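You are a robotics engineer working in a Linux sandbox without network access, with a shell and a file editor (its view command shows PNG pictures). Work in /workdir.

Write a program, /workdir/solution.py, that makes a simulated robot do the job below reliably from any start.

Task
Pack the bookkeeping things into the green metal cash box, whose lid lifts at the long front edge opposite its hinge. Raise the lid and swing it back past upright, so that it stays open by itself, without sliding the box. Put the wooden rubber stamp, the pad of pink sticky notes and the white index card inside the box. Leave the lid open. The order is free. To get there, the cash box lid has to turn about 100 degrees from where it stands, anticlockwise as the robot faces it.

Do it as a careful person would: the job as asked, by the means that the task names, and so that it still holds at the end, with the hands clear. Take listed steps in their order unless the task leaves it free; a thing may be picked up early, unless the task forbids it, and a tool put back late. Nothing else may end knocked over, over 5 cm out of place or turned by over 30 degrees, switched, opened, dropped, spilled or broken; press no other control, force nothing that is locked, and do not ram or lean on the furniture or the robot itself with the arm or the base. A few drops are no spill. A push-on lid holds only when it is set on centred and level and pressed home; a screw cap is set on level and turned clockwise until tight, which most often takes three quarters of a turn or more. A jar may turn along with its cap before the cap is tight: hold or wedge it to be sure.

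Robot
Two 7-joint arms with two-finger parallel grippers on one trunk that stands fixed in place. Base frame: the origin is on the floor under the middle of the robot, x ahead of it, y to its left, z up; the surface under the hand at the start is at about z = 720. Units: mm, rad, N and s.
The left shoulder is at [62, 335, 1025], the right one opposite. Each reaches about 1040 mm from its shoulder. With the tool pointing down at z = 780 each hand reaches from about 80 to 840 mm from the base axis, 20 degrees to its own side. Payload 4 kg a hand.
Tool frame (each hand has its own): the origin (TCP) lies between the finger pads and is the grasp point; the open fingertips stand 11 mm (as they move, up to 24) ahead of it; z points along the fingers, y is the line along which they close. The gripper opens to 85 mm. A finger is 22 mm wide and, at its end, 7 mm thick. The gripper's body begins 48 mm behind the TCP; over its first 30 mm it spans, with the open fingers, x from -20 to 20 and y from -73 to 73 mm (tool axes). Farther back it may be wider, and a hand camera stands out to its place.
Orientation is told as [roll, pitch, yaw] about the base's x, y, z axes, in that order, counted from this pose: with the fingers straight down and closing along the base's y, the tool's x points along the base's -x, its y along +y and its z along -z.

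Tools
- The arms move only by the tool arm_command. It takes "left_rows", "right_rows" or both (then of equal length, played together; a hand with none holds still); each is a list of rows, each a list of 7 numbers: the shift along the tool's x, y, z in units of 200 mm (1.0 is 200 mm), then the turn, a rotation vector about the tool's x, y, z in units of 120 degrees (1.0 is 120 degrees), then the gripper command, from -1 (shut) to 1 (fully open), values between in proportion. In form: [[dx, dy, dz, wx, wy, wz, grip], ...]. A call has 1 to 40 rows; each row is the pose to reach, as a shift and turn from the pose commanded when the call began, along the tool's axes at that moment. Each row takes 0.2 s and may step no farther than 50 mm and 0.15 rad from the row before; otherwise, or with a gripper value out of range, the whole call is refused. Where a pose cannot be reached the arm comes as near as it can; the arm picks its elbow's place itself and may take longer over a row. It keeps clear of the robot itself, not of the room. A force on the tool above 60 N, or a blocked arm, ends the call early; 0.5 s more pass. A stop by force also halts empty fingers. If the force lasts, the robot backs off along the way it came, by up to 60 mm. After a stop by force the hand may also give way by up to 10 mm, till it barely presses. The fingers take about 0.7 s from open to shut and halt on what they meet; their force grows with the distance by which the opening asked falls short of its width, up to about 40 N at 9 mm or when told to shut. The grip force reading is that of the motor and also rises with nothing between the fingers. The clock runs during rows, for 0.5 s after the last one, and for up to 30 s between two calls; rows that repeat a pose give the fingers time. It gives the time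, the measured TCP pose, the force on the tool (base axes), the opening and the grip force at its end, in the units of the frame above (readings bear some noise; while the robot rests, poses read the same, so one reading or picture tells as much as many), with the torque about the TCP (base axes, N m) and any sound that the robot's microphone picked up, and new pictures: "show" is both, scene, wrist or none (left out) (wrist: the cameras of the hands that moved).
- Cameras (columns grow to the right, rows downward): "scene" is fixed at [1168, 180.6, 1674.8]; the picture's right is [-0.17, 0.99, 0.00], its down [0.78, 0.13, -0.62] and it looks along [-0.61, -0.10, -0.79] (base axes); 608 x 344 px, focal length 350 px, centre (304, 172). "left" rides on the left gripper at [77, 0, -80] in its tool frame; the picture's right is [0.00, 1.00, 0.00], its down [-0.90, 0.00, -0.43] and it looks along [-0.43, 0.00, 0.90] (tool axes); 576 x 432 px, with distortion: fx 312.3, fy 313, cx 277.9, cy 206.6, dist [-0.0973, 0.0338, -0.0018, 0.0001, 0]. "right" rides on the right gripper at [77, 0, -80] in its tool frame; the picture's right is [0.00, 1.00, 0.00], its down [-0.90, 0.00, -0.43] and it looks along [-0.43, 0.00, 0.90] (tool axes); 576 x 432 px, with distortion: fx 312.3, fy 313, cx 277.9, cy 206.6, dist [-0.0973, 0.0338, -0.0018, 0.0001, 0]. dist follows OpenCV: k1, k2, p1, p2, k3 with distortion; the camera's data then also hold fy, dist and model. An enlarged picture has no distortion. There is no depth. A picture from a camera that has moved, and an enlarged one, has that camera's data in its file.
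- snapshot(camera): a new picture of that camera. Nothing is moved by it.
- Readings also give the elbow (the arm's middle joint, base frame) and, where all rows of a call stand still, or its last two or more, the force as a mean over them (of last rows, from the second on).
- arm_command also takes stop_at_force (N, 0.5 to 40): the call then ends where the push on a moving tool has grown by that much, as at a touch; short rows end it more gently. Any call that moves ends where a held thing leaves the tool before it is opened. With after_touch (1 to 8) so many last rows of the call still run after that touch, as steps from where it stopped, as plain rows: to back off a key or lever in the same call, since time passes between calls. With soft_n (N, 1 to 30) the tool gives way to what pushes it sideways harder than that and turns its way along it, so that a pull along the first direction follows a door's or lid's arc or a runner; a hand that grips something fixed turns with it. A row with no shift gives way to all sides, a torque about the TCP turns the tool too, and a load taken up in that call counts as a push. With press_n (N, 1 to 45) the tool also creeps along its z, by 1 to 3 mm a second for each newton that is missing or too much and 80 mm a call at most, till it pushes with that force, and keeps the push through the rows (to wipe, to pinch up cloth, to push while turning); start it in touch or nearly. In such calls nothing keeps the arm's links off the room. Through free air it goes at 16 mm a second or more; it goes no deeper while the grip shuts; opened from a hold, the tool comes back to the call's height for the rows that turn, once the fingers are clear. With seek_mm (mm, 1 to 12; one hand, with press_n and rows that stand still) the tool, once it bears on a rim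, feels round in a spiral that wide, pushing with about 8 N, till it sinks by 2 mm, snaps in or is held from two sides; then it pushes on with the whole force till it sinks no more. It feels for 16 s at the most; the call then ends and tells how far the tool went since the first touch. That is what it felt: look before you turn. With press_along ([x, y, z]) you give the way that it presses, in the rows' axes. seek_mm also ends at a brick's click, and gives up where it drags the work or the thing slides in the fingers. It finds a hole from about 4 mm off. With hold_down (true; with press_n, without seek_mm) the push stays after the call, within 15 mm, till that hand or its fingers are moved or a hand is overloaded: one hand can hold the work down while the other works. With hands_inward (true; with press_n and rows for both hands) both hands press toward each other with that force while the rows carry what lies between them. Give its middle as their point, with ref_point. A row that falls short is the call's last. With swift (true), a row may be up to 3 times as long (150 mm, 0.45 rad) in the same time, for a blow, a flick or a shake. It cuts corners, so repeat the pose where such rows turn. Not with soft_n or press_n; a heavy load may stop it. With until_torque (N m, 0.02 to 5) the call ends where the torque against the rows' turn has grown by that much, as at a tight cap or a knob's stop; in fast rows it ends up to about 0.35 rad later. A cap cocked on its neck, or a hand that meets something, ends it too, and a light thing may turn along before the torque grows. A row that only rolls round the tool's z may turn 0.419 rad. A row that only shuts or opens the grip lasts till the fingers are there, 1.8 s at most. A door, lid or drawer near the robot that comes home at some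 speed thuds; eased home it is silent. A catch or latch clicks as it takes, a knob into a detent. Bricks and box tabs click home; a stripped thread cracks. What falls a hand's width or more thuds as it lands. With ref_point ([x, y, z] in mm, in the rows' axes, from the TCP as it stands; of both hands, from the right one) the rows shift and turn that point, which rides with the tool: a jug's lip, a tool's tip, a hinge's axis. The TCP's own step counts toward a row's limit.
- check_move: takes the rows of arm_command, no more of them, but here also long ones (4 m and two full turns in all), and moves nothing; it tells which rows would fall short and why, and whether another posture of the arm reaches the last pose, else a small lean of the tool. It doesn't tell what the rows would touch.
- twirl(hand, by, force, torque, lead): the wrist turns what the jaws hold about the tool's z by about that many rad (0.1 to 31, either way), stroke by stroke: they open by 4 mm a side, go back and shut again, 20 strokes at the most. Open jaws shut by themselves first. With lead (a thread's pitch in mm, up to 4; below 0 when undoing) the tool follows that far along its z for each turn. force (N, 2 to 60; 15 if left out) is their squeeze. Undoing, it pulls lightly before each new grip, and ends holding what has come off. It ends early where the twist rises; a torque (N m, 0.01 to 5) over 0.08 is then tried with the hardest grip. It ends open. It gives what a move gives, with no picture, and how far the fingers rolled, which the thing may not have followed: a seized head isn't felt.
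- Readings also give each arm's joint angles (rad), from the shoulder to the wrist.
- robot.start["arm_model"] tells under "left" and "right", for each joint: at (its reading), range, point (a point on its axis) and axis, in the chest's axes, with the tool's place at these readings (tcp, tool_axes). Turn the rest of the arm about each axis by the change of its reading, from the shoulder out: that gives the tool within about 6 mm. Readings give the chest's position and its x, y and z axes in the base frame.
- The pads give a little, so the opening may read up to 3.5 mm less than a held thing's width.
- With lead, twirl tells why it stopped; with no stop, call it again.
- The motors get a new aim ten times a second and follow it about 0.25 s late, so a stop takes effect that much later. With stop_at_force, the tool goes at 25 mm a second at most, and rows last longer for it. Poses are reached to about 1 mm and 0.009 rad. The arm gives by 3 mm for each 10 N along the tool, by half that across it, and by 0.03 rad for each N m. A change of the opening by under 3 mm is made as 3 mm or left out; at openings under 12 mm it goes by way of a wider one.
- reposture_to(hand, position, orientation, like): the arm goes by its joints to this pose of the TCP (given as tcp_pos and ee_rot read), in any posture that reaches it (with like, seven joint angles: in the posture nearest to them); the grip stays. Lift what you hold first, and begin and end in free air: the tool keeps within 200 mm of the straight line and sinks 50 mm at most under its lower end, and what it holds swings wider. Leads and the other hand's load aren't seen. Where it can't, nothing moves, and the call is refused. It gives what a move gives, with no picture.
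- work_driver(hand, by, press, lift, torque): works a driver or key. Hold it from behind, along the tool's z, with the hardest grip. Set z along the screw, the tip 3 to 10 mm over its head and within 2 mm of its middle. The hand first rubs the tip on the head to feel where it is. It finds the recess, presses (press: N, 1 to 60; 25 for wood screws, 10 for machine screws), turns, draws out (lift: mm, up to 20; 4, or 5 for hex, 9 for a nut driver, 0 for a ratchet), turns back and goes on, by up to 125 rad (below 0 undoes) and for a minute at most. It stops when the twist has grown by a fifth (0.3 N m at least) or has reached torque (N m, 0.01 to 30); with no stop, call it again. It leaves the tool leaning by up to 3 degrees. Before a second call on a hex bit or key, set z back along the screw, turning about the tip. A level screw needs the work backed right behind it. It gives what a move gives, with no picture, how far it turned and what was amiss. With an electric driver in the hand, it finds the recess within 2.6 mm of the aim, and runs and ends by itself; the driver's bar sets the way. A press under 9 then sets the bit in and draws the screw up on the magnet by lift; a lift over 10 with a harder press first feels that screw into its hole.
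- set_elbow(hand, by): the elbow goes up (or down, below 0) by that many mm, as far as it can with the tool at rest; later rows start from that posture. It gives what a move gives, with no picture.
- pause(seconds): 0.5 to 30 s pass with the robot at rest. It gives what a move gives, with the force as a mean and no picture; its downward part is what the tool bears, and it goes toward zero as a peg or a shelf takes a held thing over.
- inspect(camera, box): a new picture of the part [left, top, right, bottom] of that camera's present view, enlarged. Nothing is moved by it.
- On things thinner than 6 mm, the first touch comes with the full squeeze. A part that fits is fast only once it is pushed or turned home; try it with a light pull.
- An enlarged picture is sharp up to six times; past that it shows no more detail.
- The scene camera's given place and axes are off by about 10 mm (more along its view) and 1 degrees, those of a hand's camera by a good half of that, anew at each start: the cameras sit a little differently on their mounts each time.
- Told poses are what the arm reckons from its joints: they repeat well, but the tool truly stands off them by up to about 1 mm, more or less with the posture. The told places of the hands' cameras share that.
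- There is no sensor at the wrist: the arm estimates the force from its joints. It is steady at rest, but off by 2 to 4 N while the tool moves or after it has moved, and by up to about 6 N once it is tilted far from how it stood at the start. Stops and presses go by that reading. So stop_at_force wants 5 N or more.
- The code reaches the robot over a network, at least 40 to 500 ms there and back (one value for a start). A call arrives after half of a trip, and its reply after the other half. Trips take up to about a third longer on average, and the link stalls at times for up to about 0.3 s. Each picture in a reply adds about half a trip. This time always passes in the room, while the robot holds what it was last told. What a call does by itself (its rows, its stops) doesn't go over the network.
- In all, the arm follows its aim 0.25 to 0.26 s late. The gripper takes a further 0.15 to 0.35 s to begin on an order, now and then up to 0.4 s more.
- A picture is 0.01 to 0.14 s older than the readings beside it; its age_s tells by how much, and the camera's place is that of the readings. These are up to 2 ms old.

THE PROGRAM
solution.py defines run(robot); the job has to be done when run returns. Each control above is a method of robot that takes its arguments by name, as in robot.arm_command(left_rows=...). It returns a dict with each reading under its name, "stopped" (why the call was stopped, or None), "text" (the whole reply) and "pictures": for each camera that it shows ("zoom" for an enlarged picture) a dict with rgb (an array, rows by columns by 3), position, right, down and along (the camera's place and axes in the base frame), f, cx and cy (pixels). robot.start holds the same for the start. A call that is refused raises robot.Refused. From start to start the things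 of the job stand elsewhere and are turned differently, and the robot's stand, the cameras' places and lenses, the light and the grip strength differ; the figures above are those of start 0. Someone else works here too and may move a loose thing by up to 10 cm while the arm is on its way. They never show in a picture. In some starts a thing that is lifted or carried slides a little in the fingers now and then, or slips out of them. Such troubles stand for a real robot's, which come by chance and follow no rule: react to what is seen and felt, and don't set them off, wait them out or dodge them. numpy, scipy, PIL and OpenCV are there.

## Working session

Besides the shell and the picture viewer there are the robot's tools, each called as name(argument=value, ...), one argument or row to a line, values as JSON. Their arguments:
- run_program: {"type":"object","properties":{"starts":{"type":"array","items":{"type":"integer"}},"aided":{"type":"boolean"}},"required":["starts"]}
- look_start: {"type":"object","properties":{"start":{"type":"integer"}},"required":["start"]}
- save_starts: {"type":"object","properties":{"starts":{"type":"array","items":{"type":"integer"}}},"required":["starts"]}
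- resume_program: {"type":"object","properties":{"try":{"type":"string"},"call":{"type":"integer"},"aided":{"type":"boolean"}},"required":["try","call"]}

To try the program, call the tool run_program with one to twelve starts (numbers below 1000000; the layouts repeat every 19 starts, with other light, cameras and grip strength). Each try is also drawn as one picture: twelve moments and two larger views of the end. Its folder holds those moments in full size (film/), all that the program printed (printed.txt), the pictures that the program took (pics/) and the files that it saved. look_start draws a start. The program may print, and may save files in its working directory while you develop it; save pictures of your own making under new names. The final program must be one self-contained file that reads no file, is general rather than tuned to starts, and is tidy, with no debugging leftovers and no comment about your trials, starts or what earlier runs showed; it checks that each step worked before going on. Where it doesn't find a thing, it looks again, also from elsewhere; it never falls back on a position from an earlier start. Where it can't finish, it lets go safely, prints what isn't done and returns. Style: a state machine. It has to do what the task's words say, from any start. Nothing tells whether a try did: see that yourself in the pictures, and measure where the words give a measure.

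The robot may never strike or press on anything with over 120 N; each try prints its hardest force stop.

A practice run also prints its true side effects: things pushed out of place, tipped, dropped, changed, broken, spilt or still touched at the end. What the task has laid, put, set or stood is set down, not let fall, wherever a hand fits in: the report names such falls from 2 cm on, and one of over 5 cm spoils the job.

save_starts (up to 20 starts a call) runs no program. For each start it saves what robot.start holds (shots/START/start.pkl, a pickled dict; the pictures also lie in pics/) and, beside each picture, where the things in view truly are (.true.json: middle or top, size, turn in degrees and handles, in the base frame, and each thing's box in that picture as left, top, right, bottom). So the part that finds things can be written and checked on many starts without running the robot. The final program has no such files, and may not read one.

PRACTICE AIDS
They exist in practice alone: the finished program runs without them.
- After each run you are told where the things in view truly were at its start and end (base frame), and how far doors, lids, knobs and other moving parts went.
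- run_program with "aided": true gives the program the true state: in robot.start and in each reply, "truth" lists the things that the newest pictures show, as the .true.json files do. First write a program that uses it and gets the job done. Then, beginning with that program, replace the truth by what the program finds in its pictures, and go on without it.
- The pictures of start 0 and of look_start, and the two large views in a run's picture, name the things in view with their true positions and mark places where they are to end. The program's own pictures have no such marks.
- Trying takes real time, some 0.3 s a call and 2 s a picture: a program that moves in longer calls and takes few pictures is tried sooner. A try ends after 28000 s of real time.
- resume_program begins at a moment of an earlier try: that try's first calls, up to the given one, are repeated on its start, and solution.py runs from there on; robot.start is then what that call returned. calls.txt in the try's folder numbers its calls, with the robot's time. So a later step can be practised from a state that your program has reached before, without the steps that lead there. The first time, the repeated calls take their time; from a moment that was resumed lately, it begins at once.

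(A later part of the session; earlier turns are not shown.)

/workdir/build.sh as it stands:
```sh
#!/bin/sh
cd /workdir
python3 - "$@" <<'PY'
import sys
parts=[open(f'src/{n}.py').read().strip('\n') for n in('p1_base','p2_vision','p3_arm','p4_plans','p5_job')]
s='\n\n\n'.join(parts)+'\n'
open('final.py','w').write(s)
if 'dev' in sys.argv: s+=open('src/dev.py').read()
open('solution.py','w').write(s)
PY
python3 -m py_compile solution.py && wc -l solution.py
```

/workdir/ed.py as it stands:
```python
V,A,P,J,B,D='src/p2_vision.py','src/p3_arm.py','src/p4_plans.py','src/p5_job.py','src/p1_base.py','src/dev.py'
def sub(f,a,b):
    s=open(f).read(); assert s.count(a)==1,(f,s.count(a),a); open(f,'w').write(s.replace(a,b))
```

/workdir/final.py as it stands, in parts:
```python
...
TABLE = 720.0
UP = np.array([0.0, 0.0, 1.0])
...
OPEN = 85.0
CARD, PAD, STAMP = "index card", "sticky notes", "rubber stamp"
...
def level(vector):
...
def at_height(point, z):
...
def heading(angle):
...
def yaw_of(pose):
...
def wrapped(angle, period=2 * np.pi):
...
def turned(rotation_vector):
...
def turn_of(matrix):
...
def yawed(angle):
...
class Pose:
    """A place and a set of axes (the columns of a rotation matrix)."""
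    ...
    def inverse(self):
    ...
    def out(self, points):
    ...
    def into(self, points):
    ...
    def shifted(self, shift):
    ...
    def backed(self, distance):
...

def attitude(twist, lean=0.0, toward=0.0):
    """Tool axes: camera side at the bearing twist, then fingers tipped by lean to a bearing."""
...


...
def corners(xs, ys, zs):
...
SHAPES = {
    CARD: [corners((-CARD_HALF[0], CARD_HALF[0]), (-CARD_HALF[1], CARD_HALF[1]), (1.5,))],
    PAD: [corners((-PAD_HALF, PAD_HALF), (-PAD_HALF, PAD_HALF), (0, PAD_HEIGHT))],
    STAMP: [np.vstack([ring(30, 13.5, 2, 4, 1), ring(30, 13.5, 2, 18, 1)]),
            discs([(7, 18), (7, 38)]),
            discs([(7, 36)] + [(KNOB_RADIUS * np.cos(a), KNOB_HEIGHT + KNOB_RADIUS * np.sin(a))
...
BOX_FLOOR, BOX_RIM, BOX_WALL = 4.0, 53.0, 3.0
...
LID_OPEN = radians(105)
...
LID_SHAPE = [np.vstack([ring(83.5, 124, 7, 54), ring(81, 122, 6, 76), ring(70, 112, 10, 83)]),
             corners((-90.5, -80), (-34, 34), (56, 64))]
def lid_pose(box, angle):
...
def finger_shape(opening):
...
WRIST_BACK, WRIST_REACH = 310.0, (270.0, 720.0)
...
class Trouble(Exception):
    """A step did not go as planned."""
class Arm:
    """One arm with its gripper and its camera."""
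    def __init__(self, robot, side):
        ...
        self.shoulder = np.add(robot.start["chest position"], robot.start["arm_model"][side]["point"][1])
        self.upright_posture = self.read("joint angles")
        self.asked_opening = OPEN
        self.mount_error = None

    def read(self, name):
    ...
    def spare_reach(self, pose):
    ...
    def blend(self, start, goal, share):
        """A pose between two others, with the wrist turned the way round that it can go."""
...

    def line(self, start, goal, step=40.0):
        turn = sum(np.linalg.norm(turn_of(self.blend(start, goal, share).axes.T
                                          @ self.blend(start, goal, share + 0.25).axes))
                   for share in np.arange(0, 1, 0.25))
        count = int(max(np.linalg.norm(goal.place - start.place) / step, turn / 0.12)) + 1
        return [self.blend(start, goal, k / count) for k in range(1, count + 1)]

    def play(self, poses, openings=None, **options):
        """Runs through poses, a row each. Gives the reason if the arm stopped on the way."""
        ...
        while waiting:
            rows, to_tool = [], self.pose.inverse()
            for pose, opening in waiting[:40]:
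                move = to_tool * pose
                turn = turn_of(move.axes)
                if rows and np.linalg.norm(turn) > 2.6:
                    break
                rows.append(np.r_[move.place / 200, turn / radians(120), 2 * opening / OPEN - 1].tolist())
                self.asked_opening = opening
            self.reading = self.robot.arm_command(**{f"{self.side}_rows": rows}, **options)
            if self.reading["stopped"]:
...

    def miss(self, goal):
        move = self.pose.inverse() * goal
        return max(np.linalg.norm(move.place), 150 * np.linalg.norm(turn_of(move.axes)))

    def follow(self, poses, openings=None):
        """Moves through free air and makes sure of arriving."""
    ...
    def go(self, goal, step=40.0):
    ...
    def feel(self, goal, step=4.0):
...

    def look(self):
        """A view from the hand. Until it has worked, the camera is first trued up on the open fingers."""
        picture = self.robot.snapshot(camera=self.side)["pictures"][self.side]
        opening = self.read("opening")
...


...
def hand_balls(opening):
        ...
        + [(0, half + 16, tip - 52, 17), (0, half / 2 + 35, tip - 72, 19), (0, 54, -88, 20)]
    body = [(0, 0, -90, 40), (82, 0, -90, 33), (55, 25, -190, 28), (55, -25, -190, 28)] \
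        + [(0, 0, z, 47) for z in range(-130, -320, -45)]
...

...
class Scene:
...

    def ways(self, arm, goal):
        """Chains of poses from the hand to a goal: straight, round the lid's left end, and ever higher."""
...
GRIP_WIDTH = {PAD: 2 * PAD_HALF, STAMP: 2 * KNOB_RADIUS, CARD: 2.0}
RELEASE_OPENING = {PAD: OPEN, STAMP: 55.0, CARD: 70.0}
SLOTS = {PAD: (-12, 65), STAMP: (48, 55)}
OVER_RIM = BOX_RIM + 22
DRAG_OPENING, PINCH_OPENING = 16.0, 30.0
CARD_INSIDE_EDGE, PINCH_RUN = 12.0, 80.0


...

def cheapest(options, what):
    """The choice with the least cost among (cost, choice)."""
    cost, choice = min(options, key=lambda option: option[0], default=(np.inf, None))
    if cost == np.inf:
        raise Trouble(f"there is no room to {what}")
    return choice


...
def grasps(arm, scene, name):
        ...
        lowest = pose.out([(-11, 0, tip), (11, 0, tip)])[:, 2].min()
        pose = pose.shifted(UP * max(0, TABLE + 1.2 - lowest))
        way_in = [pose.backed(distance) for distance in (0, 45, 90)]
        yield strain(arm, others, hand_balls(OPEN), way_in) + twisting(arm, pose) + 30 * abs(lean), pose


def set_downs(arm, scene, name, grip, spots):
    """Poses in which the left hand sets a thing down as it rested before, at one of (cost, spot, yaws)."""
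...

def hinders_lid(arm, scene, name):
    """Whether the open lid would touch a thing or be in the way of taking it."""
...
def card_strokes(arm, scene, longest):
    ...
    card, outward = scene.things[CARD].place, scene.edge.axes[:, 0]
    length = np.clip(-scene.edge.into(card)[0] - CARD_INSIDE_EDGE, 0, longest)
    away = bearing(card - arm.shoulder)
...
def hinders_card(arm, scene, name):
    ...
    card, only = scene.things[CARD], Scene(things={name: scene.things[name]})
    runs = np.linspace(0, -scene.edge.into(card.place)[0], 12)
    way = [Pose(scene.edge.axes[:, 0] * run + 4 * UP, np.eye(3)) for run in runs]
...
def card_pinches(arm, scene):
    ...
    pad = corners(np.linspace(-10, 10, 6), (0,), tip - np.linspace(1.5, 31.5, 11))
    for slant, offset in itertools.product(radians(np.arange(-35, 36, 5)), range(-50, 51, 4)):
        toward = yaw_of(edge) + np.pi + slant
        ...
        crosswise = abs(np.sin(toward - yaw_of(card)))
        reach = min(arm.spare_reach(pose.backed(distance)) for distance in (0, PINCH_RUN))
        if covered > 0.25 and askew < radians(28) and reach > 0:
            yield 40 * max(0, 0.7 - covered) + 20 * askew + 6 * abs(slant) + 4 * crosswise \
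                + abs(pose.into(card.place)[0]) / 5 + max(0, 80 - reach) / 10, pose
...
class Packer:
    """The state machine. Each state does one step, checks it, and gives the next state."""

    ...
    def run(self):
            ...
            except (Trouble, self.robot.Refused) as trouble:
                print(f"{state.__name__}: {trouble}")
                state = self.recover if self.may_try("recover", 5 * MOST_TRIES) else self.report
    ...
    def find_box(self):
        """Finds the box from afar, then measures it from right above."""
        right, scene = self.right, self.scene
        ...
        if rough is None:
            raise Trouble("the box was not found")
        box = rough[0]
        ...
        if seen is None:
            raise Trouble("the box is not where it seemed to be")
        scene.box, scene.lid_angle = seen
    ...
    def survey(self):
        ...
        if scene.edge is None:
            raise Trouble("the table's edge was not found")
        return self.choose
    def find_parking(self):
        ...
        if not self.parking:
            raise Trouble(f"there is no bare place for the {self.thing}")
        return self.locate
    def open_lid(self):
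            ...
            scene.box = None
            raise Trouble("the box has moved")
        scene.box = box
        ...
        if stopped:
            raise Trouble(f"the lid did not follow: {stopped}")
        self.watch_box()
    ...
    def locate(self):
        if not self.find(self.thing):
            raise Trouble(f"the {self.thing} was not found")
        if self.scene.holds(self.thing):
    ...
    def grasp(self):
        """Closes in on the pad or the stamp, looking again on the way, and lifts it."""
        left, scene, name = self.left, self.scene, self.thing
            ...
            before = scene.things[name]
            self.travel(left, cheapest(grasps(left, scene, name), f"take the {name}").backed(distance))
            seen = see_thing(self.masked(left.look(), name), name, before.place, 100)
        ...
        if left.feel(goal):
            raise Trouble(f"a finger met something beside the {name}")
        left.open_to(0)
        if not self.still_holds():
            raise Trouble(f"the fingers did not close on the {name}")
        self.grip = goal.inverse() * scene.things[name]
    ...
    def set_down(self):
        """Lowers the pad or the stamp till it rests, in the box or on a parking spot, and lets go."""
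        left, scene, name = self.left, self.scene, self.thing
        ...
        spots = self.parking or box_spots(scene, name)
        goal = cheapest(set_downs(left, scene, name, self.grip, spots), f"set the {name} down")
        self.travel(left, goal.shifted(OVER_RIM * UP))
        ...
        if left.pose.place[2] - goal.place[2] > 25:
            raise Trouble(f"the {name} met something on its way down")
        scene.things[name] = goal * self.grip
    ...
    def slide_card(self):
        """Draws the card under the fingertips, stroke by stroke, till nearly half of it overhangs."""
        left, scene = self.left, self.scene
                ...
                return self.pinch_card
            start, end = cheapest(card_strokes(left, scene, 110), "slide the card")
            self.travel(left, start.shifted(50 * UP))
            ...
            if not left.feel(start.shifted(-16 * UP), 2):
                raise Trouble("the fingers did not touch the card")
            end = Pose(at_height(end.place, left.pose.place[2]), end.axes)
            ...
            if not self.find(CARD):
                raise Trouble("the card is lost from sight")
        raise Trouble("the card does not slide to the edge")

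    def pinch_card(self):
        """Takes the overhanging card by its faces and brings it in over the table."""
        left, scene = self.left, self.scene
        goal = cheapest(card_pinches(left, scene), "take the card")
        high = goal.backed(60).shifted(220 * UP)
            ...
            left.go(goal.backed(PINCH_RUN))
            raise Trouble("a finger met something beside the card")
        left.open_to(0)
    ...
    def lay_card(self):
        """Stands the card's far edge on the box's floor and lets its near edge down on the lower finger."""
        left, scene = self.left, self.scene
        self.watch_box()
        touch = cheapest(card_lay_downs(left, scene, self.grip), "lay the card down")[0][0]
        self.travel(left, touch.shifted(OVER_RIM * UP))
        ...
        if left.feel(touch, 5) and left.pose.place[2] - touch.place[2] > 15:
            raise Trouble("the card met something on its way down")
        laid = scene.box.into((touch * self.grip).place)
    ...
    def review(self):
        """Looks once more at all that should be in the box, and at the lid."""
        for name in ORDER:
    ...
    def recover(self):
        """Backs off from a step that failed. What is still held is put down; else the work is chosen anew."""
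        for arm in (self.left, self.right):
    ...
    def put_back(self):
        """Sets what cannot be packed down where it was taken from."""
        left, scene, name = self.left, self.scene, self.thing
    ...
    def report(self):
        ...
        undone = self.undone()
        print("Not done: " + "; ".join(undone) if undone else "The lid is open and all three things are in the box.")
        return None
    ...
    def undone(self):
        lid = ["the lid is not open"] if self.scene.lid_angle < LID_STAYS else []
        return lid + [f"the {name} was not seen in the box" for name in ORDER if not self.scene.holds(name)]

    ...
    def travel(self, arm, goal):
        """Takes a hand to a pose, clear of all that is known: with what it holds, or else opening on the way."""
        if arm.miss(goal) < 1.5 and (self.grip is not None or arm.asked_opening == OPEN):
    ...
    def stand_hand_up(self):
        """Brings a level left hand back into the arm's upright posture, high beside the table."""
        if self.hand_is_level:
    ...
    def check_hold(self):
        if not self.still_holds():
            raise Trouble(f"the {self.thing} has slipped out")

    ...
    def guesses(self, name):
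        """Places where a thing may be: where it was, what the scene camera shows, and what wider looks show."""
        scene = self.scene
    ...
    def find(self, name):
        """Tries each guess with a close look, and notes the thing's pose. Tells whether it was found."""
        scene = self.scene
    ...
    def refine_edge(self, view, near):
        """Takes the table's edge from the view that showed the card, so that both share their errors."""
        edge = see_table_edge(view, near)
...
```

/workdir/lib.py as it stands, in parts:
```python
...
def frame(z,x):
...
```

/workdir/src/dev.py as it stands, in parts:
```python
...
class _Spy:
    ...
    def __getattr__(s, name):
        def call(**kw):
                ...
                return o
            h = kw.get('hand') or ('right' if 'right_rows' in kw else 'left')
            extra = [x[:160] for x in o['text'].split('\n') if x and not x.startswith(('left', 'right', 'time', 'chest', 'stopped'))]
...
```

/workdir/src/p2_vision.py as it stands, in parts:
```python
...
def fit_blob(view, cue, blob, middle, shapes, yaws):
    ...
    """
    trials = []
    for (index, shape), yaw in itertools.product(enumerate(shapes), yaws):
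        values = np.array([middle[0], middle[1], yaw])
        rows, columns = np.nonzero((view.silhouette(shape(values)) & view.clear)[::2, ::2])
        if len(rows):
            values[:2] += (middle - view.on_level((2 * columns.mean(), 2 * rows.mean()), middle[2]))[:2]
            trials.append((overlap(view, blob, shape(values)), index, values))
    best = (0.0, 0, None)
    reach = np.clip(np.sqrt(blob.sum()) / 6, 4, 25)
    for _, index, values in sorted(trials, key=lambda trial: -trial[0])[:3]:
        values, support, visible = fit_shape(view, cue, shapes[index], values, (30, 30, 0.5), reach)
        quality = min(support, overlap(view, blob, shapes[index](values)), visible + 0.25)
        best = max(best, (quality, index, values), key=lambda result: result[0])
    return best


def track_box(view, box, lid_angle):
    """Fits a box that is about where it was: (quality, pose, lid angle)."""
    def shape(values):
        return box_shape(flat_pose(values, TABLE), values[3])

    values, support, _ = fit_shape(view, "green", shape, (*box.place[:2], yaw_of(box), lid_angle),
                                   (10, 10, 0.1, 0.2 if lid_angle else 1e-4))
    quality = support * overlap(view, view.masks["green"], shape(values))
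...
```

View /workdir/view/a.png

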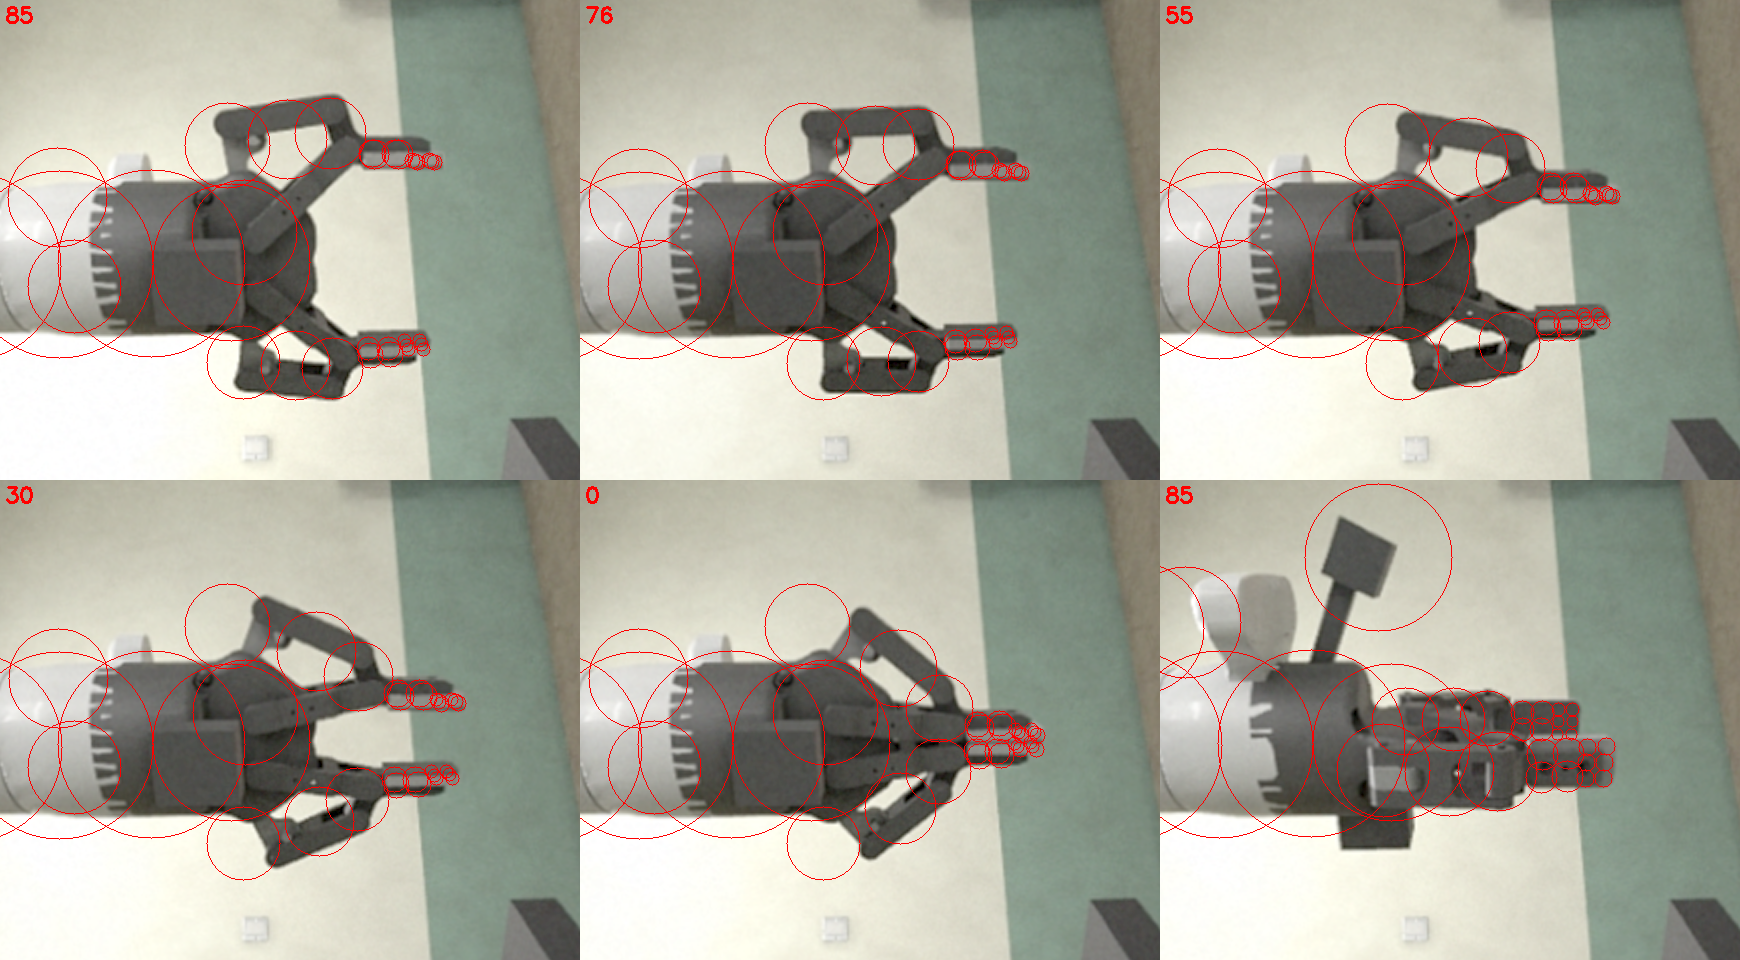

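```bash
cd /workdir && python3 - <<'EOF'
from ed import *
# vision: the two likeliest yaws of each shape
sub(V,'''    trials = []
    for (index, shape), yaw in itertools.product(enumerate(shapes), yaws):
        values = np.array([middle[0], middle[1], yaw])
        rows, columns = np.nonzero((view.silhouette(shape(values)) & view.clear)[::2, ::2])
        if len(rows):
            values[:2] += (middle - view.on_level((2 * columns.mean(), 2 * rows.mean()), middle[2]))[:2]
            trials.append((overlap(view, blob, shape(values)), index, values))
    best = (0.0, 0, None)
    reach = np.clip(np.sqrt(blob.sum()) / 6, 4, 25)
    for _, index, values in sorted(trials, key=lambda trial: -trial[0])[:3]:
        values, support, visible = fit_shape(view, cue, shapes[index], values, (30, 30, 0.5), reach)
        quality = min(support, overlap(view, blob, shapes[index](values)), visible + 0.25)
        best = max(best, (quality, index, values), key=lambda result: result[0])
    return best
''','''    best = (0.0, 0, None)
    reach = np.clip(np.sqrt(blob.sum()) / 6, 4, 25)
    for index, shape in enumerate(shapes):
        trials = []
        for yaw in yaws:
            values = np.array([middle[0], middle[1], yaw])
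            rows, columns = np.nonzero((view.silhouette(shape(values)) & view.clear)[::2, ::2])
            if len(rows):
                values[:2] += (middle - view.on_level((2 * columns.mean(), 2 * rows.mean()), middle[2]))[:2]
                trials.append(values)
        for values in sorted(trials, key=lambda trial: -overlap(view, blob, shape(trial)))[:3]:
            values, support, visible = fit_shape(view, cue, shape, values, (30, 30, 0.5), reach)
            quality = min(support, overlap(view, blob, shape(values)), visible + 0.25)
            best = max(best, (quality, index, values), key=lambda result: result[0])
    return best
''')
# arm
sub(A,'''        self.upright_posture = self.read("joint angles")
''','')
sub(A,'''    def play(self, poses, openings=None, **options):''','''    def row(self, pose, opening):
        move = self.pose.inverse() * pose
        return np.r_[move.place / 200, turn_of(move.axes) / radians(120), 2 * opening / OPEN - 1].tolist()

    def reaches(self, poses):
        """Whether the robot expects the arm to get through poses from its present posture."""
        rows = [self.row(pose, OPEN) for pose in poses[::-1][::len(poses) // 40 + 1][::-1]]
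        return "would fall short" not in self.robot.check_move(**{f"{self.side}_rows": rows})["text"]

    def play(self, poses, openings=None, **options):''')
sub(A,'''            rows, to_tool = [], self.pose.inverse()
            for pose, opening in waiting[:40]:
                move = to_tool * pose
                turn = turn_of(move.axes)
                if rows and np.linalg.norm(turn) > 2.6:
                    break
                rows.append(np.r_[move.place / 200, turn / radians(120), 2 * opening / OPEN - 1].tolist())
                self.asked_opening = opening
''','''            rows = []
            for pose, opening in waiting[:40]:
                if rows and angle_between(self.pose, pose) > 2.6:
                    break
                rows.append(self.row(pose, opening))
                self.asked_opening = opening
''')
sub(A,'''        turn = sum(np.linalg.norm(turn_of(self.blend(start, goal, share).axes.T
                                          @ self.blend(start, goal, share + 0.25).axes))
                   for share in np.arange(0, 1, 0.25))
''','''        quarters = [self.blend(start, goal, share) for share in np.linspace(0, 1, 5)]
        turn = sum(map(angle_between, quarters, quarters[1:]))
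''')
sub(A,'''        move = self.pose.inverse() * goal
        return max(np.linalg.norm(move.place), 150 * np.linalg.norm(turn_of(move.axes)))
''','''        return max(np.linalg.norm(goal.place - self.pose.place), 150 * angle_between(self.pose, goal))
''')
sub(B,'''def attitude(twist''','''def angle_between(first, second):
    return np.linalg.norm(turn_of(first.axes.T @ second.axes))


def attitude(twist''')
sub(A,'''    def look(self):''','''    def unflip_shoulder(self):
        """Of the two shoulder postures that give a pose, takes the one with room to swing toward the box."""
        first, second, third, *others = self.read("joint angles")
        if abs(first) > np.pi / 2:
            self.reposture(self.pose, [wrapped(first + np.pi), -second, wrapped(third + np.pi), *others])

    def look(self):''')
sub(A,'''body = [(0, 0, -90, 40), (82''','''body = [(0, 0, -90, 40), (-33, 0, -100, 22), (82''')
s=open(A).read()
i=s.index('    def ways(self, arm, goal):')
s=s[:i]+'''    def inside_edge(self, points):
        return -self.edge.into(points)[..., 0]

    def ways(self, arm, goal):
        """Chains of poses from the hand to a goal: straight, round the lid's left end, and ever higher."""
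        start = arm.pose
        yield [start, goal]
        bends = [[]]
        if self.box is not None:
            for aside, behind in itertools.product((195, 215, 240, 270), (215, 270)):
                front, back = self.box.out([(20, aside, 0), (behind, aside, 0)])
                bends += [[back], [back, front], [front, back], [front]]
        for lift, spots in itertools.product(range(0, 330, 20), bends):
            z = max(start.place[2], goal.place[2]) + lift
            places = np.array([at_height(place, z) for place in (start.place, *spots, goal.place)])
            covered = np.r_[0, np.cumsum(np.linalg.norm(np.diff(places, axis=0), axis=1) + 1)]
            yield [start, *(Pose(place, arm.blend(start, goal, share).axes)
                            for place, share in zip(places, covered / covered[-1])), goal]

    def route(self, arm, goal, balls, load=None):
        """Row poses of the first way to a goal that is free, within reach, and keeps a load over the table.

        The load is a point in the tool frame. No margin is asked for that the two ends do not have.
        """
        def margins(poses):
            lowest = min((pose.out(balls[:, :3])[:, 2] - balls[:, 3]).min() for pose in poses)
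            inside = np.inf if load is None else self.inside_edge(np.array([pose.out(load) for pose in poses])).min()
            return np.array([self.room(balls, poses), lowest - TABLE, min(map(arm.spare_reach, poses)), inside])

        needed = np.minimum((13, 8, 0, 60), margins([arm.pose, goal]) - 3)
        chains = (chain for chain in self.ways(arm, goal) if (margins(chain) >= needed).all())
        routes = ([pose for leg in zip(chain, chain[1:]) for pose in arm.line(*leg, 30)] for chain in chains)
        for poses in itertools.islice((poses for poses in routes if (margins(poses) >= needed).all()), 0, 60, 4):
            if arm.reaches(poses):
                return poses
        raise Trouble(f"there is no free way for the {arm.side} hand")
'''
open(A,'w').write(s)
sub(A,'''    def line(self, start, goal, step=40.0):
''','''    def line(self, start, goal, step=40.0):
''')
# plans
sub(P,'RELEASE_OPENING = {PAD: OPEN, STAMP: 55.0, CARD: 70.0}','WIDE_OPENING = {PAD: OPEN, STAMP: 60.0, CARD: 70.0}')
s=open(P).read().replace('RELEASE_OPENING','WIDE_OPENING'); open(P,'w').write(s)
sub(P,'SLOTS = {PAD: (-12, 65), STAMP: (48, 55)}\nOVER_RIM = BOX_RIM + 22','SLOTS = {PAD: (-10, 20), STAMP: (-10, 88)}\nOVER_TABLE, OVER_RIM = 16.0, BOX_RIM + 14')
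sub(P,'''        pose = pose.shifted(UP * max(0, TABLE + 1.2 - lowest))
        way_in = [pose.backed(distance) for distance in (0, 45, 90)]
        yield strain(arm, others, hand_balls(OPEN), way_in) + twisting(arm, pose) + 30 * abs(lean), pose
''','''        pose = pose.shifted(UP * max(0, scene.ground(point) + 1.2 - lowest))
        way_in = [pose.backed(distance) for distance in (0, 30, 60, 90)]
        yield strain(arm, others, hand_balls(WIDE_OPENING[name]), way_in) + twisting(arm, pose) + 30 * abs(lean), pose
''')
s=open(P).read()
i,j=s.index('def set_downs('),s.index('def hinders_lid(')
s=s[:i]+'''def best_set_down(arm, scene, name, grip, spots, limit=np.inf):
    """(cost, pose) in which the left hand sets a thing down as it rested before, at one of (cost, spot, yaws)."""
    rested, others = scene.things[name], scene.without(name)
    balls = np.vstack([hand_balls(WIDE_OPENING[name]), thing_balls(name, grip)])
    best = (np.inf, None)
    for cost, spot, yaws in sorted(spots, key=lambda option: option[0]):
        if cost >= min(limit, best[0]):
            break
        for yaw in yaws:
            thing = Pose((0, 0, 0), yawed(yaw - yaw_of(rested)) @ rested.axes)
            place = spot - level(middle_of(name, thing)) + UP * (rested.place[2] - scene.ground(rested.place))
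            pose = thing.shifted(place) * grip.inverse()
            if twisting(arm, pose) < np.inf:
                way_down = [pose.shifted(UP * z) for z in (0, 22, 45, OVER_RIM)]
                best = min(best, (cost + strain(arm, others, balls, way_down), pose), key=lambda option: option[0])
    return best


def best_grasp(arm, scene, name, spots):
    """The grasp that costs least together with setting the thing down."""
    least, choice = np.inf, None
    for cost, pose in ranked(grasps(arm, scene, name)):
        if cost < least - 2:
            cost += best_set_down(arm, scene, name, pose.inverse() * scene.things[name], spots, least - cost)[0]
            if cost < least:
                least, choice = cost, pose
    return cheapest([(least, choice)], f"take the {name} and set it down")


def porches(arm, scene, name, grip, hover):
    """Low poses beside the box's left end, from which a thing rises to cross the rim to a pose over the box."""
    balls = np.vstack([hand_balls(GRIP_WIDTH[name]), thing_balls(name, grip)])
    axes = hover.axes
    if name == CARD:
        axes = turned(scene.box.axes[:, 0] * (CARRY_TILT - np.arcsin(-axes[2, 2]))) @ axes
    height = OVER_TABLE - (thing_balls(name, grip)[:, :3] @ axes[2]).min()
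    for x, y in itertools.product((0, 20, 40), range(160, 260, 10)):
        pose = Pose(scene.box.out((x, y, height)), axes)
        yield strain(arm, scene.without(name), balls, [pose, pose.shifted(OVER_RIM * UP)]) + y / 5 + x / 20, pose


def box_spots(scene, name):
    yaws = yaw_of(scene.box) + radians(np.arange(0, 360, 90))
    return [(np.hypot(*np.subtract((x, y), SLOTS[name])) / 4, scene.box.out((x, y, BOX_FLOOR)), yaws)
            for x, y in itertools.product(range(-50, 51, 10), range(-80, 101, 10))]


def parking_spots(scene, view):
    """Bare places on the table that the lid leaves free, best off the ways of the card and to the box."""
    opened = replace(scene, lid_angle=LID_OPEN)
    for x, y in itertools.product(range(-20, 400, 20), range(0, 300, 20)):
        spot = scene.box.out((x, y, 0))
        space = min(opened.room(np.array([[*spot + z * UP, 0] for z in (30, 200)])), scene.inside_edge(spot) + 10)
        if space > 75 and is_bare(view, spot, 52):
            from_card = scene.box.into(scene.things[CARD].place)[:2] - (x, y) if CARD in scene.things else (np.inf, 0)
            near_card = max(0, 170 - np.hypot(from_card[0], max(0, from_card[1])))
            yield max(0, 110 - space) / 3 + y / 40 + near_card / 3, spot, radians(np.arange(0, 360, 45))


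'''+s[j:]
open(P,'w').write(s)
sub(P,'''def cheapest(options, what):
    """The choice with the least cost among (cost, choice)."""
    cost, choice = min(options, key=lambda option: option[0], default=(np.inf, None))
    if cost == np.inf:
        raise Trouble(f"there is no room to {what}")
    return choice
''','''def ranked(options):
    """Those of (cost, choice) that are possible, the cheapest first."""
    return sorted((option for option in options if option[0] < np.inf), key=lambda option: option[0])


def cheapest(options, what, allowed=lambda choice: True):
    for _, choice in ranked(options):
        if allowed(choice):
            return choice
    raise Trouble(f"there is no room to {what}")
''')
sub(P,'CARD_INSIDE_EDGE, PINCH_RUN = 12.0, 80.0','CARD_INSIDE_EDGE, PINCH_RUN = 12.0, 80.0\nCARRY_TILT = radians(62)')
sub(P,'-scene.edge.into(card)[0] - CARD_INSIDE_EDGE','scene.inside_edge(card) - CARD_INSIDE_EDGE')
sub(P,'-scene.edge.into(card.place)[0], 12)','scene.inside_edge(card.place), 12)')
sub(P,'radians(np.arange(-35, 36, 5)), range(-50, 51, 4)','radians(np.arange(-45, 36, 5)), range(-50, 51, 4)')
sub(P,'''        reach = min(arm.spare_reach(pose.backed(distance)) for distance in (0, PINCH_RUN))
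        if covered > 0.25 and askew < radians(28) and reach > 0:
''','''        from_trunk = np.linalg.norm(level(pose.backed(PINCH_RUN + WRIST_BACK).place - arm.shoulder))
        reach = min(arm.spare_reach(pose), arm.spare_reach(pose.backed(PINCH_RUN)), from_trunk - 170)
        if covered > 0.25 and askew < radians(33) and reach > 0:
''')
sub(P,'for z in (0, 30, 60)]) \\','for z in (0, 30, OVER_RIM)]) \\')
EOF
cat > src/p5_job.py <<'EOF'
# ---------------------------------------------------------------- the job

ORDER = (PAD, CARD, STAMP)
MOST_TRIES = 6
SWEEP = [(520, 60), (700, 160), (800, 320), (720, -60), (880, 120), (420, -60)]
UPRIGHT_POSTURE = (0.3, 0.4, 0.2, 1.55, -0.1, 1.25, 1.5)
LEVEL_POSTURE = (-0.7, 0.9, 0.2, 1.85, 1.5, -1.7, 1.15)


class Packer:
    """The state machine. Each state does one step, checks it, and gives the next state."""

    def __init__(self, robot):
        self.robot = robot
        self.left, self.right = Arm(robot, "left"), Arm(robot, "right")
        self.scene = Scene()
        self.tries = Counter()
        self.thing = None
        self.grip = None
        self.parking = None
        self.fallen = set()
        self.hand_is_level = False

    def run(self):
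        state = self.choose
        while state:
            try:
                state = state()
            except (Trouble, self.robot.Refused) as trouble:
                print(f"{state.__name__}: {trouble}")
                state = self.recover if self.may_try("recover", 5 * MOST_TRIES) else self.report

    # ---- states

    def choose(self):
        scene = self.scene
        self.parking = None
        if scene.box is None:
            return self.find_box if self.may_try("box") else self.report
        if scene.edge is None:
            return self.survey if self.may_try("survey") else self.report
        if scene.lid_angle < LID_STAYS:
            for self.thing in (STAMP, PAD):
                if hinders_lid(self.left, scene, self.thing) and self.may_try(("park", self.thing)):
                    return self.find_parking
            return self.open_lid if self.may_try("lid") else self.finish
        for self.thing in ORDER:
            if not self.is_packed(self.thing) and self.may_try(self.thing):
                return self.locate
        return self.review if self.may_try("review", 3) else self.finish

    def find_box(self):
        """Finds the box from afar, then measures it from right above."""
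        right, scene = self.right, self.scene
        for arm in (self.left, right):
            arm.unflip_shoulder()
        rough = next(filter(None, map(see_box, self.views_for_box())), None)
        if rough is None:
            raise Trouble("the box was not found")
        box = rough[0]
        right.go(Pose(box.out((0, 0, 300)), attitude(yaw_of(box) + radians(170))))
        seen = see_box(right.look())
        if seen is None:
            raise Trouble("the box is not where it seemed to be")
        scene.box, scene.lid_angle = seen
        self.watch_box()
        return self.choose

    def survey(self):
        """Finds the things that may be in the lid's way, and the table's edge."""
        scene = self.scene
        spot = scene.box.out((190, 110, 0))
        self.travel(self.left, Pose(spot + UP * (140 + 30 * self.tries["survey"]), attitude(yaw_of(scene.box) + np.pi)))
        view = self.left.look()
        for name in (PAD, STAMP):
            seen = see_thing(view, name, spot, 400)
            if seen:
                scene.things[name] = seen[0]
            else:
                self.find(name)
        rough = see_table_edge(view, spot) or see_table_edge(self.scene_view(), spot)
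        if rough is not None:
            spot = rough.out((0, -150, 0))
            scene.edge = see_table_edge(self.look_at(spot, WIDE_LOOK), spot)
        if scene.edge is None:
            raise Trouble("the table's edge was not found")
        return self.choose

    def find_parking(self):
        scene = self.scene
        if CARD not in scene.things:
            self.find(CARD)
        for spot in scene.box.out([(300, 130, 0), (40, 215, 0)]):
            view = self.look_at(spot, WIDE_LOOK)
            self.parking = (self.parking or []) + list(parking_spots(scene.without(self.thing), view))
        if not self.parking:
            raise Trouble(f"there is no bare place for the {self.thing}")
        return self.locate

    def open_lid(self):
        right, scene = self.right, self.scene
        self.travel(self.left, self.resting_pose())
        self.travel(right, Pose(scene.box.out((-80, 0, 135)), attitude(yaw_of(scene.box) + np.pi / 2)))
        quality, box, _ = track_box(right.look(), scene.box, 0.0)
        if quality < 0.4:
            self.travel(right, self.watching_pose())
            scene.box = None
            raise Trouble("the box has moved")
        scene.box = box
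        radius = 172.5 - wrapped(1.5 * (self.tries["lid"] - 1), 9)
        before, under = (lid_hand(box, 0, r, -12, radians(15), 70, radians(12)) for r in (200, radius))
        right.go(right.pose.shifted(60 * UP))
        right.open_to(70)
        right.go(before.shifted(150 * UP))
        right.go(before)
        right.go(under, 8)
        stopped = right.play(*zip(*lid_stroke(box, radius)))
        right.play(right.line(right.pose, right.pose.backed(52)))
        scene.lid_angle = LID_OPEN
        if stopped:
            raise Trouble(f"the lid did not follow: {stopped}")
        self.watch_box()
        return self.choose

    def locate(self):
        if not self.find(self.thing):
            raise Trouble(f"the {self.thing} was not found")
        if self.is_packed(self.thing):
            return self.choose
        return self.slide_card if self.thing == CARD else self.grasp

    def grasp(self):
        """Closes in on the pad or the stamp, looking again on the way, and lifts it."""
        left, scene, name = self.left, self.scene, self.thing
        goal = best_grasp(left, scene, name, self.spots())
        for distance in (90,) if scene.holds(name) else (90, 45):
            before = scene.things[name]
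            self.travel(left, goal.backed(distance))
            seen = see_thing(self.masked(left.look(), name), name, before.place, 100, scene.ground(before.place))
            if not seen or np.linalg.norm(seen[0].place - before.place) > 15:
                raise Trouble(f"the {name} is not where it was")
            scene.things[name] = seen[0]
            goal = cheapest(((angle_between(goal, pose), pose) for _, pose in ranked(grasps(left, scene, name))),
                            f"take the {name}")
        left.open_to(WIDE_OPENING[name])
        left.go(goal.backed(min(distance, 70) - 15))
        if left.feel(goal):
            raise Trouble(f"a finger met something beside the {name}")
        left.open_to(0)
        if not self.still_holds():
            raise Trouble(f"the fingers did not close on the {name}")
        self.grip = goal.inverse() * scene.things[name]
        left.go(left.pose.shifted(OVER_TABLE * UP), 8)
        return self.set_down

    def set_down(self):
        """Lowers the pad or the stamp till it rests, in the box or on a parking spot, and lets go."""
        left, scene, name = self.left, self.scene, self.thing
        goal = cheapest([best_set_down(left, scene, name, self.grip, self.spots())], f"set the {name} down")
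        if self.parking or scene.in_box(left.pose.place):
            self.travel(left, goal.shifted(OVER_TABLE * UP))
        else:
            self.carry_to_box(goal.shifted(OVER_RIM * UP))
        if not left.feel(goal.shifted(12 * UP), 5):
            left.feel(goal.shifted(-10 * UP), 2)
        self.check_hold()
        if left.pose.place[2] - goal.place[2] > 25:
            raise Trouble(f"the {name} met something on its way down")
        scene.things[name] = goal * self.grip
        self.grip = None
        self.fallen.discard(name)
        left.open_to(WIDE_OPENING[name])
        left.go(left.pose.shifted(OVER_RIM * UP), 20)
        return self.check

    def slide_card(self):
        """Draws the card under the fingertips, stroke by stroke, till nearly half of it overhangs."""
        left, scene = self.left, self.scene
        for name in (STAMP, PAD):
            if hinders_card(left, scene, name) and self.may_try(("park", name)):
                self.thing = name
                return self.find_parking
        for _ in range(10):
            if scene.inside_edge(scene.things[CARD].place) < CARD_INSIDE_EDGE + 4:
                return self.pinch_card
            start, end = cheapest(card_strokes(left, scene, 110), "slide the card")
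            self.travel(left, start.shifted(50 * UP))
            if not self.see_card_stays():
                raise Trouble("the card is not where it was")
            left.open_to(DRAG_OPENING)
            left.go(start.shifted(8 * UP))
            if not left.feel(start.shifted(-16 * UP), 2):
                raise Trouble("the fingers did not touch the card")
            end = Pose(at_height(end.place, left.pose.place[2]), end.axes)
            left.play(left.line(left.pose, end, 3), press_n=14, press_along=(-UP @ end.axes).tolist())
            left.play(left.line(left.pose, left.pose.shifted(50 * UP), 10))
            scene.things[CARD] = scene.things[CARD].shifted(0.9 * level(end.place - start.place))
            if not self.find(CARD):
                raise Trouble("the card is lost from sight")
        raise Trouble("the card does not slide to the edge")

    def pinch_card(self):
        """Takes the overhanging card by its faces and brings it in over the table."""
        def way_in(pose):
            return [pose.backed(PINCH_RUN).shifted(120 * UP), pose.backed(PINCH_RUN), pose]

        left, scene = self.left, self.scene
        self.level_hand()
        goal = cheapest(card_pinches(left, scene), "take the card", lambda pose: left.reaches(way_in(pose)))
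        left.open_to(PINCH_OPENING)
        for pose in way_in(goal)[:2]:
            left.go(pose)
        met_something = left.feel(goal)
        if not met_something:
            left.open_to(0)
        if not self.still_holds():
            left.open_to(PINCH_OPENING)
            for pose in way_in(goal)[1::-1]:
                left.go(pose, 20)
            raise Trouble("a finger met something beside the card" if met_something else "the fingers missed the card")
        self.grip = left.pose.inverse() * scene.things[CARD]
        left.go(goal.shifted(22 * UP), 8)
        tilted = turned(-goal.axes[:, 0] * radians(25)) @ goal.axes
        left.go(Pose(goal.place + 80 * UP - 60 * scene.edge.axes[:, 0], tilted), 20)
        return self.lay_card

    def lay_card(self):
        """Stands the card's far edge on the box's floor and lets its near edge down on the lower finger."""
        left, scene = self.left, self.scene
        touch = cheapest(card_lay_downs(left, scene, self.grip), "lay the card down")[0][0]
        self.carry_to_box(touch.shifted(OVER_RIM * UP))
        view = self.right.look()
        view.hide([left.pose.out(part) for part in finger_shape(0)], 4)
        seen = track_held_card(view, left.pose * self.grip)
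        if seen is not None:
            self.grip = left.pose.inverse() * seen
        steps = cheapest(card_lay_downs(left, scene, self.grip), "lay the card down")
        touch = steps[0][0]
        left.go(touch.shifted(OVER_RIM * UP))
        left.feel(touch, 5)
        self.check_hold()
        if left.pose.place[2] - touch.place[2] > 15:
            raise Trouble("the card met something on its way down")
        laid = scene.box.into((touch * self.grip).place)
        scene.things[CARD] = Pose(scene.box.out((*laid[:2], BOX_FLOOR)), scene.box.axes)
        self.grip = None
        left.follow(*zip(*steps))
        left.go(left.pose.backed(25).shifted(10 * UP), 10)
        left.go(left.pose.shifted(OVER_RIM * UP), 20)
        self.stand_hand_up()
        return self.check

    def check(self):
        if not self.find(self.thing):
            raise Trouble(f"the {self.thing} is not where it was left")
        return self.choose

    def review(self):
        """Looks once more at all that should be in the box, and at the lid."""
        for name in ORDER:
            if self.scene.holds(name):
                self.find(name)
        self.travel(self.left, self.resting_pose())
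        self.watch_box()
        return self.choose if self.undone() else self.finish

    def recover(self):
        """Backs off from a step that failed. What is still held is put down; else the work is chosen anew."""
        left, scene, name = self.left, self.scene, self.thing
        left.reading = self.right.reading = self.robot.pause(seconds=1)
        if self.grip is not None and self.still_holds():
            if not self.may_try(("put", name), 3):
                return self.put_back
            left.play(left.line(left.pose, left.pose.shifted(30 * UP), 15))
            self.watch_box()
            return self.lay_card if name == CARD else self.set_down
        slipped = self.grip is not None
        if slipped:
            scene.things[name] = flat_pose((*middle_of(name, left.pose * self.grip)[:2], 0), TABLE)
            self.fallen.add(name)
            self.grip = None
        if left.pose.place[2] < TABLE + 130:
            if left.read("opening") > DRAG_OPENING + 5 and name != CARD:
                left.open_to(WIDE_OPENING[name])
            left.play(left.line(left.pose, left.pose.shifted(90 * UP), 20))
        self.stand_hand_up()
        if scene.box is not None:
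            self.watch_box()
        return self.check if slipped else self.choose

    def put_back(self):
        """Sets what cannot be packed down where it was taken from."""
        left, scene, name = self.left, self.scene, self.thing
        goal = scene.things[name] * self.grip.inverse()
        self.travel(left, goal.shifted(OVER_RIM * UP))
        left.feel(goal)
        self.grip = None
        left.open_to(PINCH_OPENING if name == CARD else WIDE_OPENING[name])
        left.go(left.pose.backed(PINCH_RUN), 20)
        self.stand_hand_up()
        return self.choose

    def finish(self):
        self.travel(self.left, self.resting_pose())
        self.travel(self.right, self.watching_pose())
        return self.report

    def report(self):
        if self.grip is not None:
            self.left.feel(self.left.pose.shifted(-300 * UP), 5)
            self.left.open_to(WIDE_OPENING[self.thing])
            self.left.play(self.left.line(self.left.pose, self.left.pose.shifted(OVER_RIM * UP)))
        undone = self.undone()
        print("Not done: " + "; ".join(undone) if undone else "The lid is open and all three things are in the box.")
        return None

    # ---- keeping track

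    def may_try(self, what, most=MOST_TRIES):
        self.tries[what] += 1
        return self.tries[what] <= most

    def is_packed(self, name):
        """A thing that fell into the box is still to be set in its place, if the fingers can take it there."""
        return self.scene.holds(name) and (name == CARD or name not in self.fallen)

    def undone(self):
        lid = ["the lid is not open"] if self.scene.lid_angle < LID_STAYS else []
        return lid + [f"the {name} was not seen in the box" for name in ORDER if not self.scene.holds(name)]

    def spots(self):
        return self.parking or box_spots(self.scene, self.thing)

    def still_holds(self):
        opening = self.left.read("opening")
        return opening > 1 and abs(opening - GRIP_WIDTH[self.thing]) < 8

    def check_hold(self):
        if not self.still_holds():
            raise Trouble(f"the {self.thing} has slipped out")

    # ---- getting about

    def watching_pose(self):
        toward = yaw_of(self.scene.box) + radians(35)
        return Pose(self.scene.box.place - 280 * heading(toward) + 250 * UP, attitude(toward, radians(68), toward))

    def resting_pose(self):
        return Pose(self.left.shoulder + (440, -70, -20), attitude(radians(-90)))

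    def travel(self, arm, goal):
        """Takes a hand to a pose, clear of all that is known: with what it holds, or else opening on the way."""
        name = self.thing
        if arm is self.left and self.grip is not None:
            balls = np.vstack([hand_balls(GRIP_WIDTH[name]), thing_balls(name, self.grip)])
            arm.follow(self.scene.without(name).route(arm, goal, balls, middle_of(name, self.grip)))
            self.check_hold()
        elif arm.miss(goal) > 3 or arm.asked_opening != OPEN:
            poses = self.scene.route(arm, goal, hand_balls(OPEN))
            poses += poses[-1:] * (0 if arm.asked_opening == OPEN else 3)
            arm.follow(poses, [OPEN] * len(poses))

    def carry_to_box(self, hover):
        """Carries a thing low over the table to the box's left end, and only there lifts it over the rim."""
        left, scene = self.left, self.scene
        if not scene.in_box(left.pose.place):
            for _, porch in ranked(porches(left, scene, self.thing, self.grip, hover))[:1]:
                self.travel(left, porch)
        if self.watch_box():
            raise Trouble("the box has moved")
        self.travel(left, hover)

    def level_hand(self):
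        """Brings the left arm into the posture in which its fingers lie level and point at the table."""
        toward = radians(-45)
        self.travel(self.left, self.resting_pose())
        self.left.reposture(Pose(self.left.shoulder + (540, 95, -25), attitude(toward - np.pi / 2, np.pi / 2, toward)),
                            LEVEL_POSTURE)
        self.hand_is_level = True

    def stand_hand_up(self):
        """Brings a level left hand back into the arm's upright posture, high beside the table."""
        if self.hand_is_level:
            left, rest = self.left, self.resting_pose()
            self.travel(left, Pose(rest.place + (100, 0, 0), left.pose.axes))
            left.reposture(rest, UPRIGHT_POSTURE)
            self.hand_is_level = False

    # ---- looking

    def scene_view(self):
        return View(self.robot.snapshot(camera="scene")["pictures"]["scene"])

    def views_for_box(self):
        yield self.right.look()
        yield self.scene_view()
        yield self.left.look()
        for spot in ((480, -200), (600, -350), (600, -50)):
            self.right.go(Pose(at_height(spot, TABLE + 330), attitude(np.pi)))
            yield self.right.look()

    def watch_box(self):
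        """Measures the box and its lid from where the right hand waits. Tells whether they have changed."""
        scene = self.scene
        self.travel(self.right, self.watching_pose())
        view = self.right.look()
        view.hide([self.left.pose.out(corners((-50, 115), (-75, 75), (25, -320)))])
        quality, box, lid_angle = max((track_box(view, scene.box, angle) for angle in (0.0, LID_OPEN)),
                                      key=lambda fit: fit[0])
        if quality < 0.33:
            box, lid_angle = see_box(view) or (scene.box, scene.lid_angle)
        moved, swung = np.linalg.norm(box.place - scene.box.place) > 10, abs(lid_angle - scene.lid_angle) > 0.5
        scene.box, scene.lid_angle = box if moved else scene.box, lid_angle
        return moved or swung

    def look_at(self, spot, distance):
        self.travel(self.left, cheapest(viewpoints(self.left, self.scene, spot, distance), "look"))
        return self.left.look()

    def masked(self, view, name):
        """The view without the parts in which the lid or another thing may cover a thing."""
        scene = self.scene
        lid = lid_pose(scene.box, scene.lid_angle)
        view.hide([lid.out(part) for part in LID_SHAPE])
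        view.hide([pose.out(part) for other, pose in scene.things.items() for part in SHAPES[other]
                   if other != name and (name == CARD or other == STAMP)])
        return view

    def see_card_stays(self):
        card = self.scene.things[CARD]
        seen = see_thing(self.masked(self.left.look(), CARD), CARD, card.place, 30)
        return bool(seen) and np.linalg.norm(seen[0].place - card.place) < 10

    def guesses(self, name):
        """Places where a thing may be: where it was, what the scene camera shows, and what wider looks show."""
        scene = self.scene
        last = scene.things.pop(name, None)
        wide = [at_height(spot, TABLE) for spot in SWEEP]
        if scene.lid_angle > LID_STAYS:
            wide.insert(0, scene.box.place)
        if last is not None:
            yield last.place
            wide.insert(0, last.place)
        for pose in see_thing(self.scene_view(), name, at_height((680, 130), TABLE), 330)[:2]:
            yield pose.place
        for spot in wide:
            view = self.look_at(spot, WIDE_LOOK)
            seen = see_thing(view, name, spot, 220)[:2] or filter(None, [see_colour_in_box(view, name, scene.box)])
            for pose in seen:
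                yield pose.place

    def find(self, name):
        """Tries each guess with a close look, and notes the thing's pose. Tells whether it was found."""
        scene = self.scene
        for guess in self.guesses(name):
            for _ in range(2):
                spot = at_height(guess, TABLE + (40 if name == STAMP else 0))
                view = self.masked(self.look_at(spot, CLOSE_LOOK), name)
                seen = see_thing(view, name, guess, 110, scene.ground(guess))
                if not seen or np.linalg.norm(level(seen[0].place - guess)) < 50:
                    break
                guess = seen[0].place
            pose = seen[0] if seen else see_colour_in_box(view, name, scene.box)
            if pose is not None:
                scene.things[name] = pose
                if name == CARD and not scene.holds(CARD):
                    self.refine_edge(view, pose.place)
                return True
        return False

    def refine_edge(self, view, near):
        """Takes the table's edge from the view that showed the card, so that both share their errors."""
        edge = see_table_edge(view, near)
        if edge is not None and abs(self.scene.inside_edge(edge.place)) < 12 \
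                and abs(wrapped(yaw_of(edge) - yaw_of(self.scene.edge))) < radians(3):
            self.scene.edge = edge


def run(robot):
    Packer(robot).run()
EOF
python3 - <<'EOF'
from ed import *
sub(D,'''            h = kw.get('hand')''','''            if name == 'check_move':
                if 'would fall short' in o['text']: LOG(f'  #{s.n} check stop', o['text'][:260].replace('\\n', ' '))
                return o
            h = kw.get('hand')''')
EOF
./build.sh dev
```

```text
1591 solution.py
```

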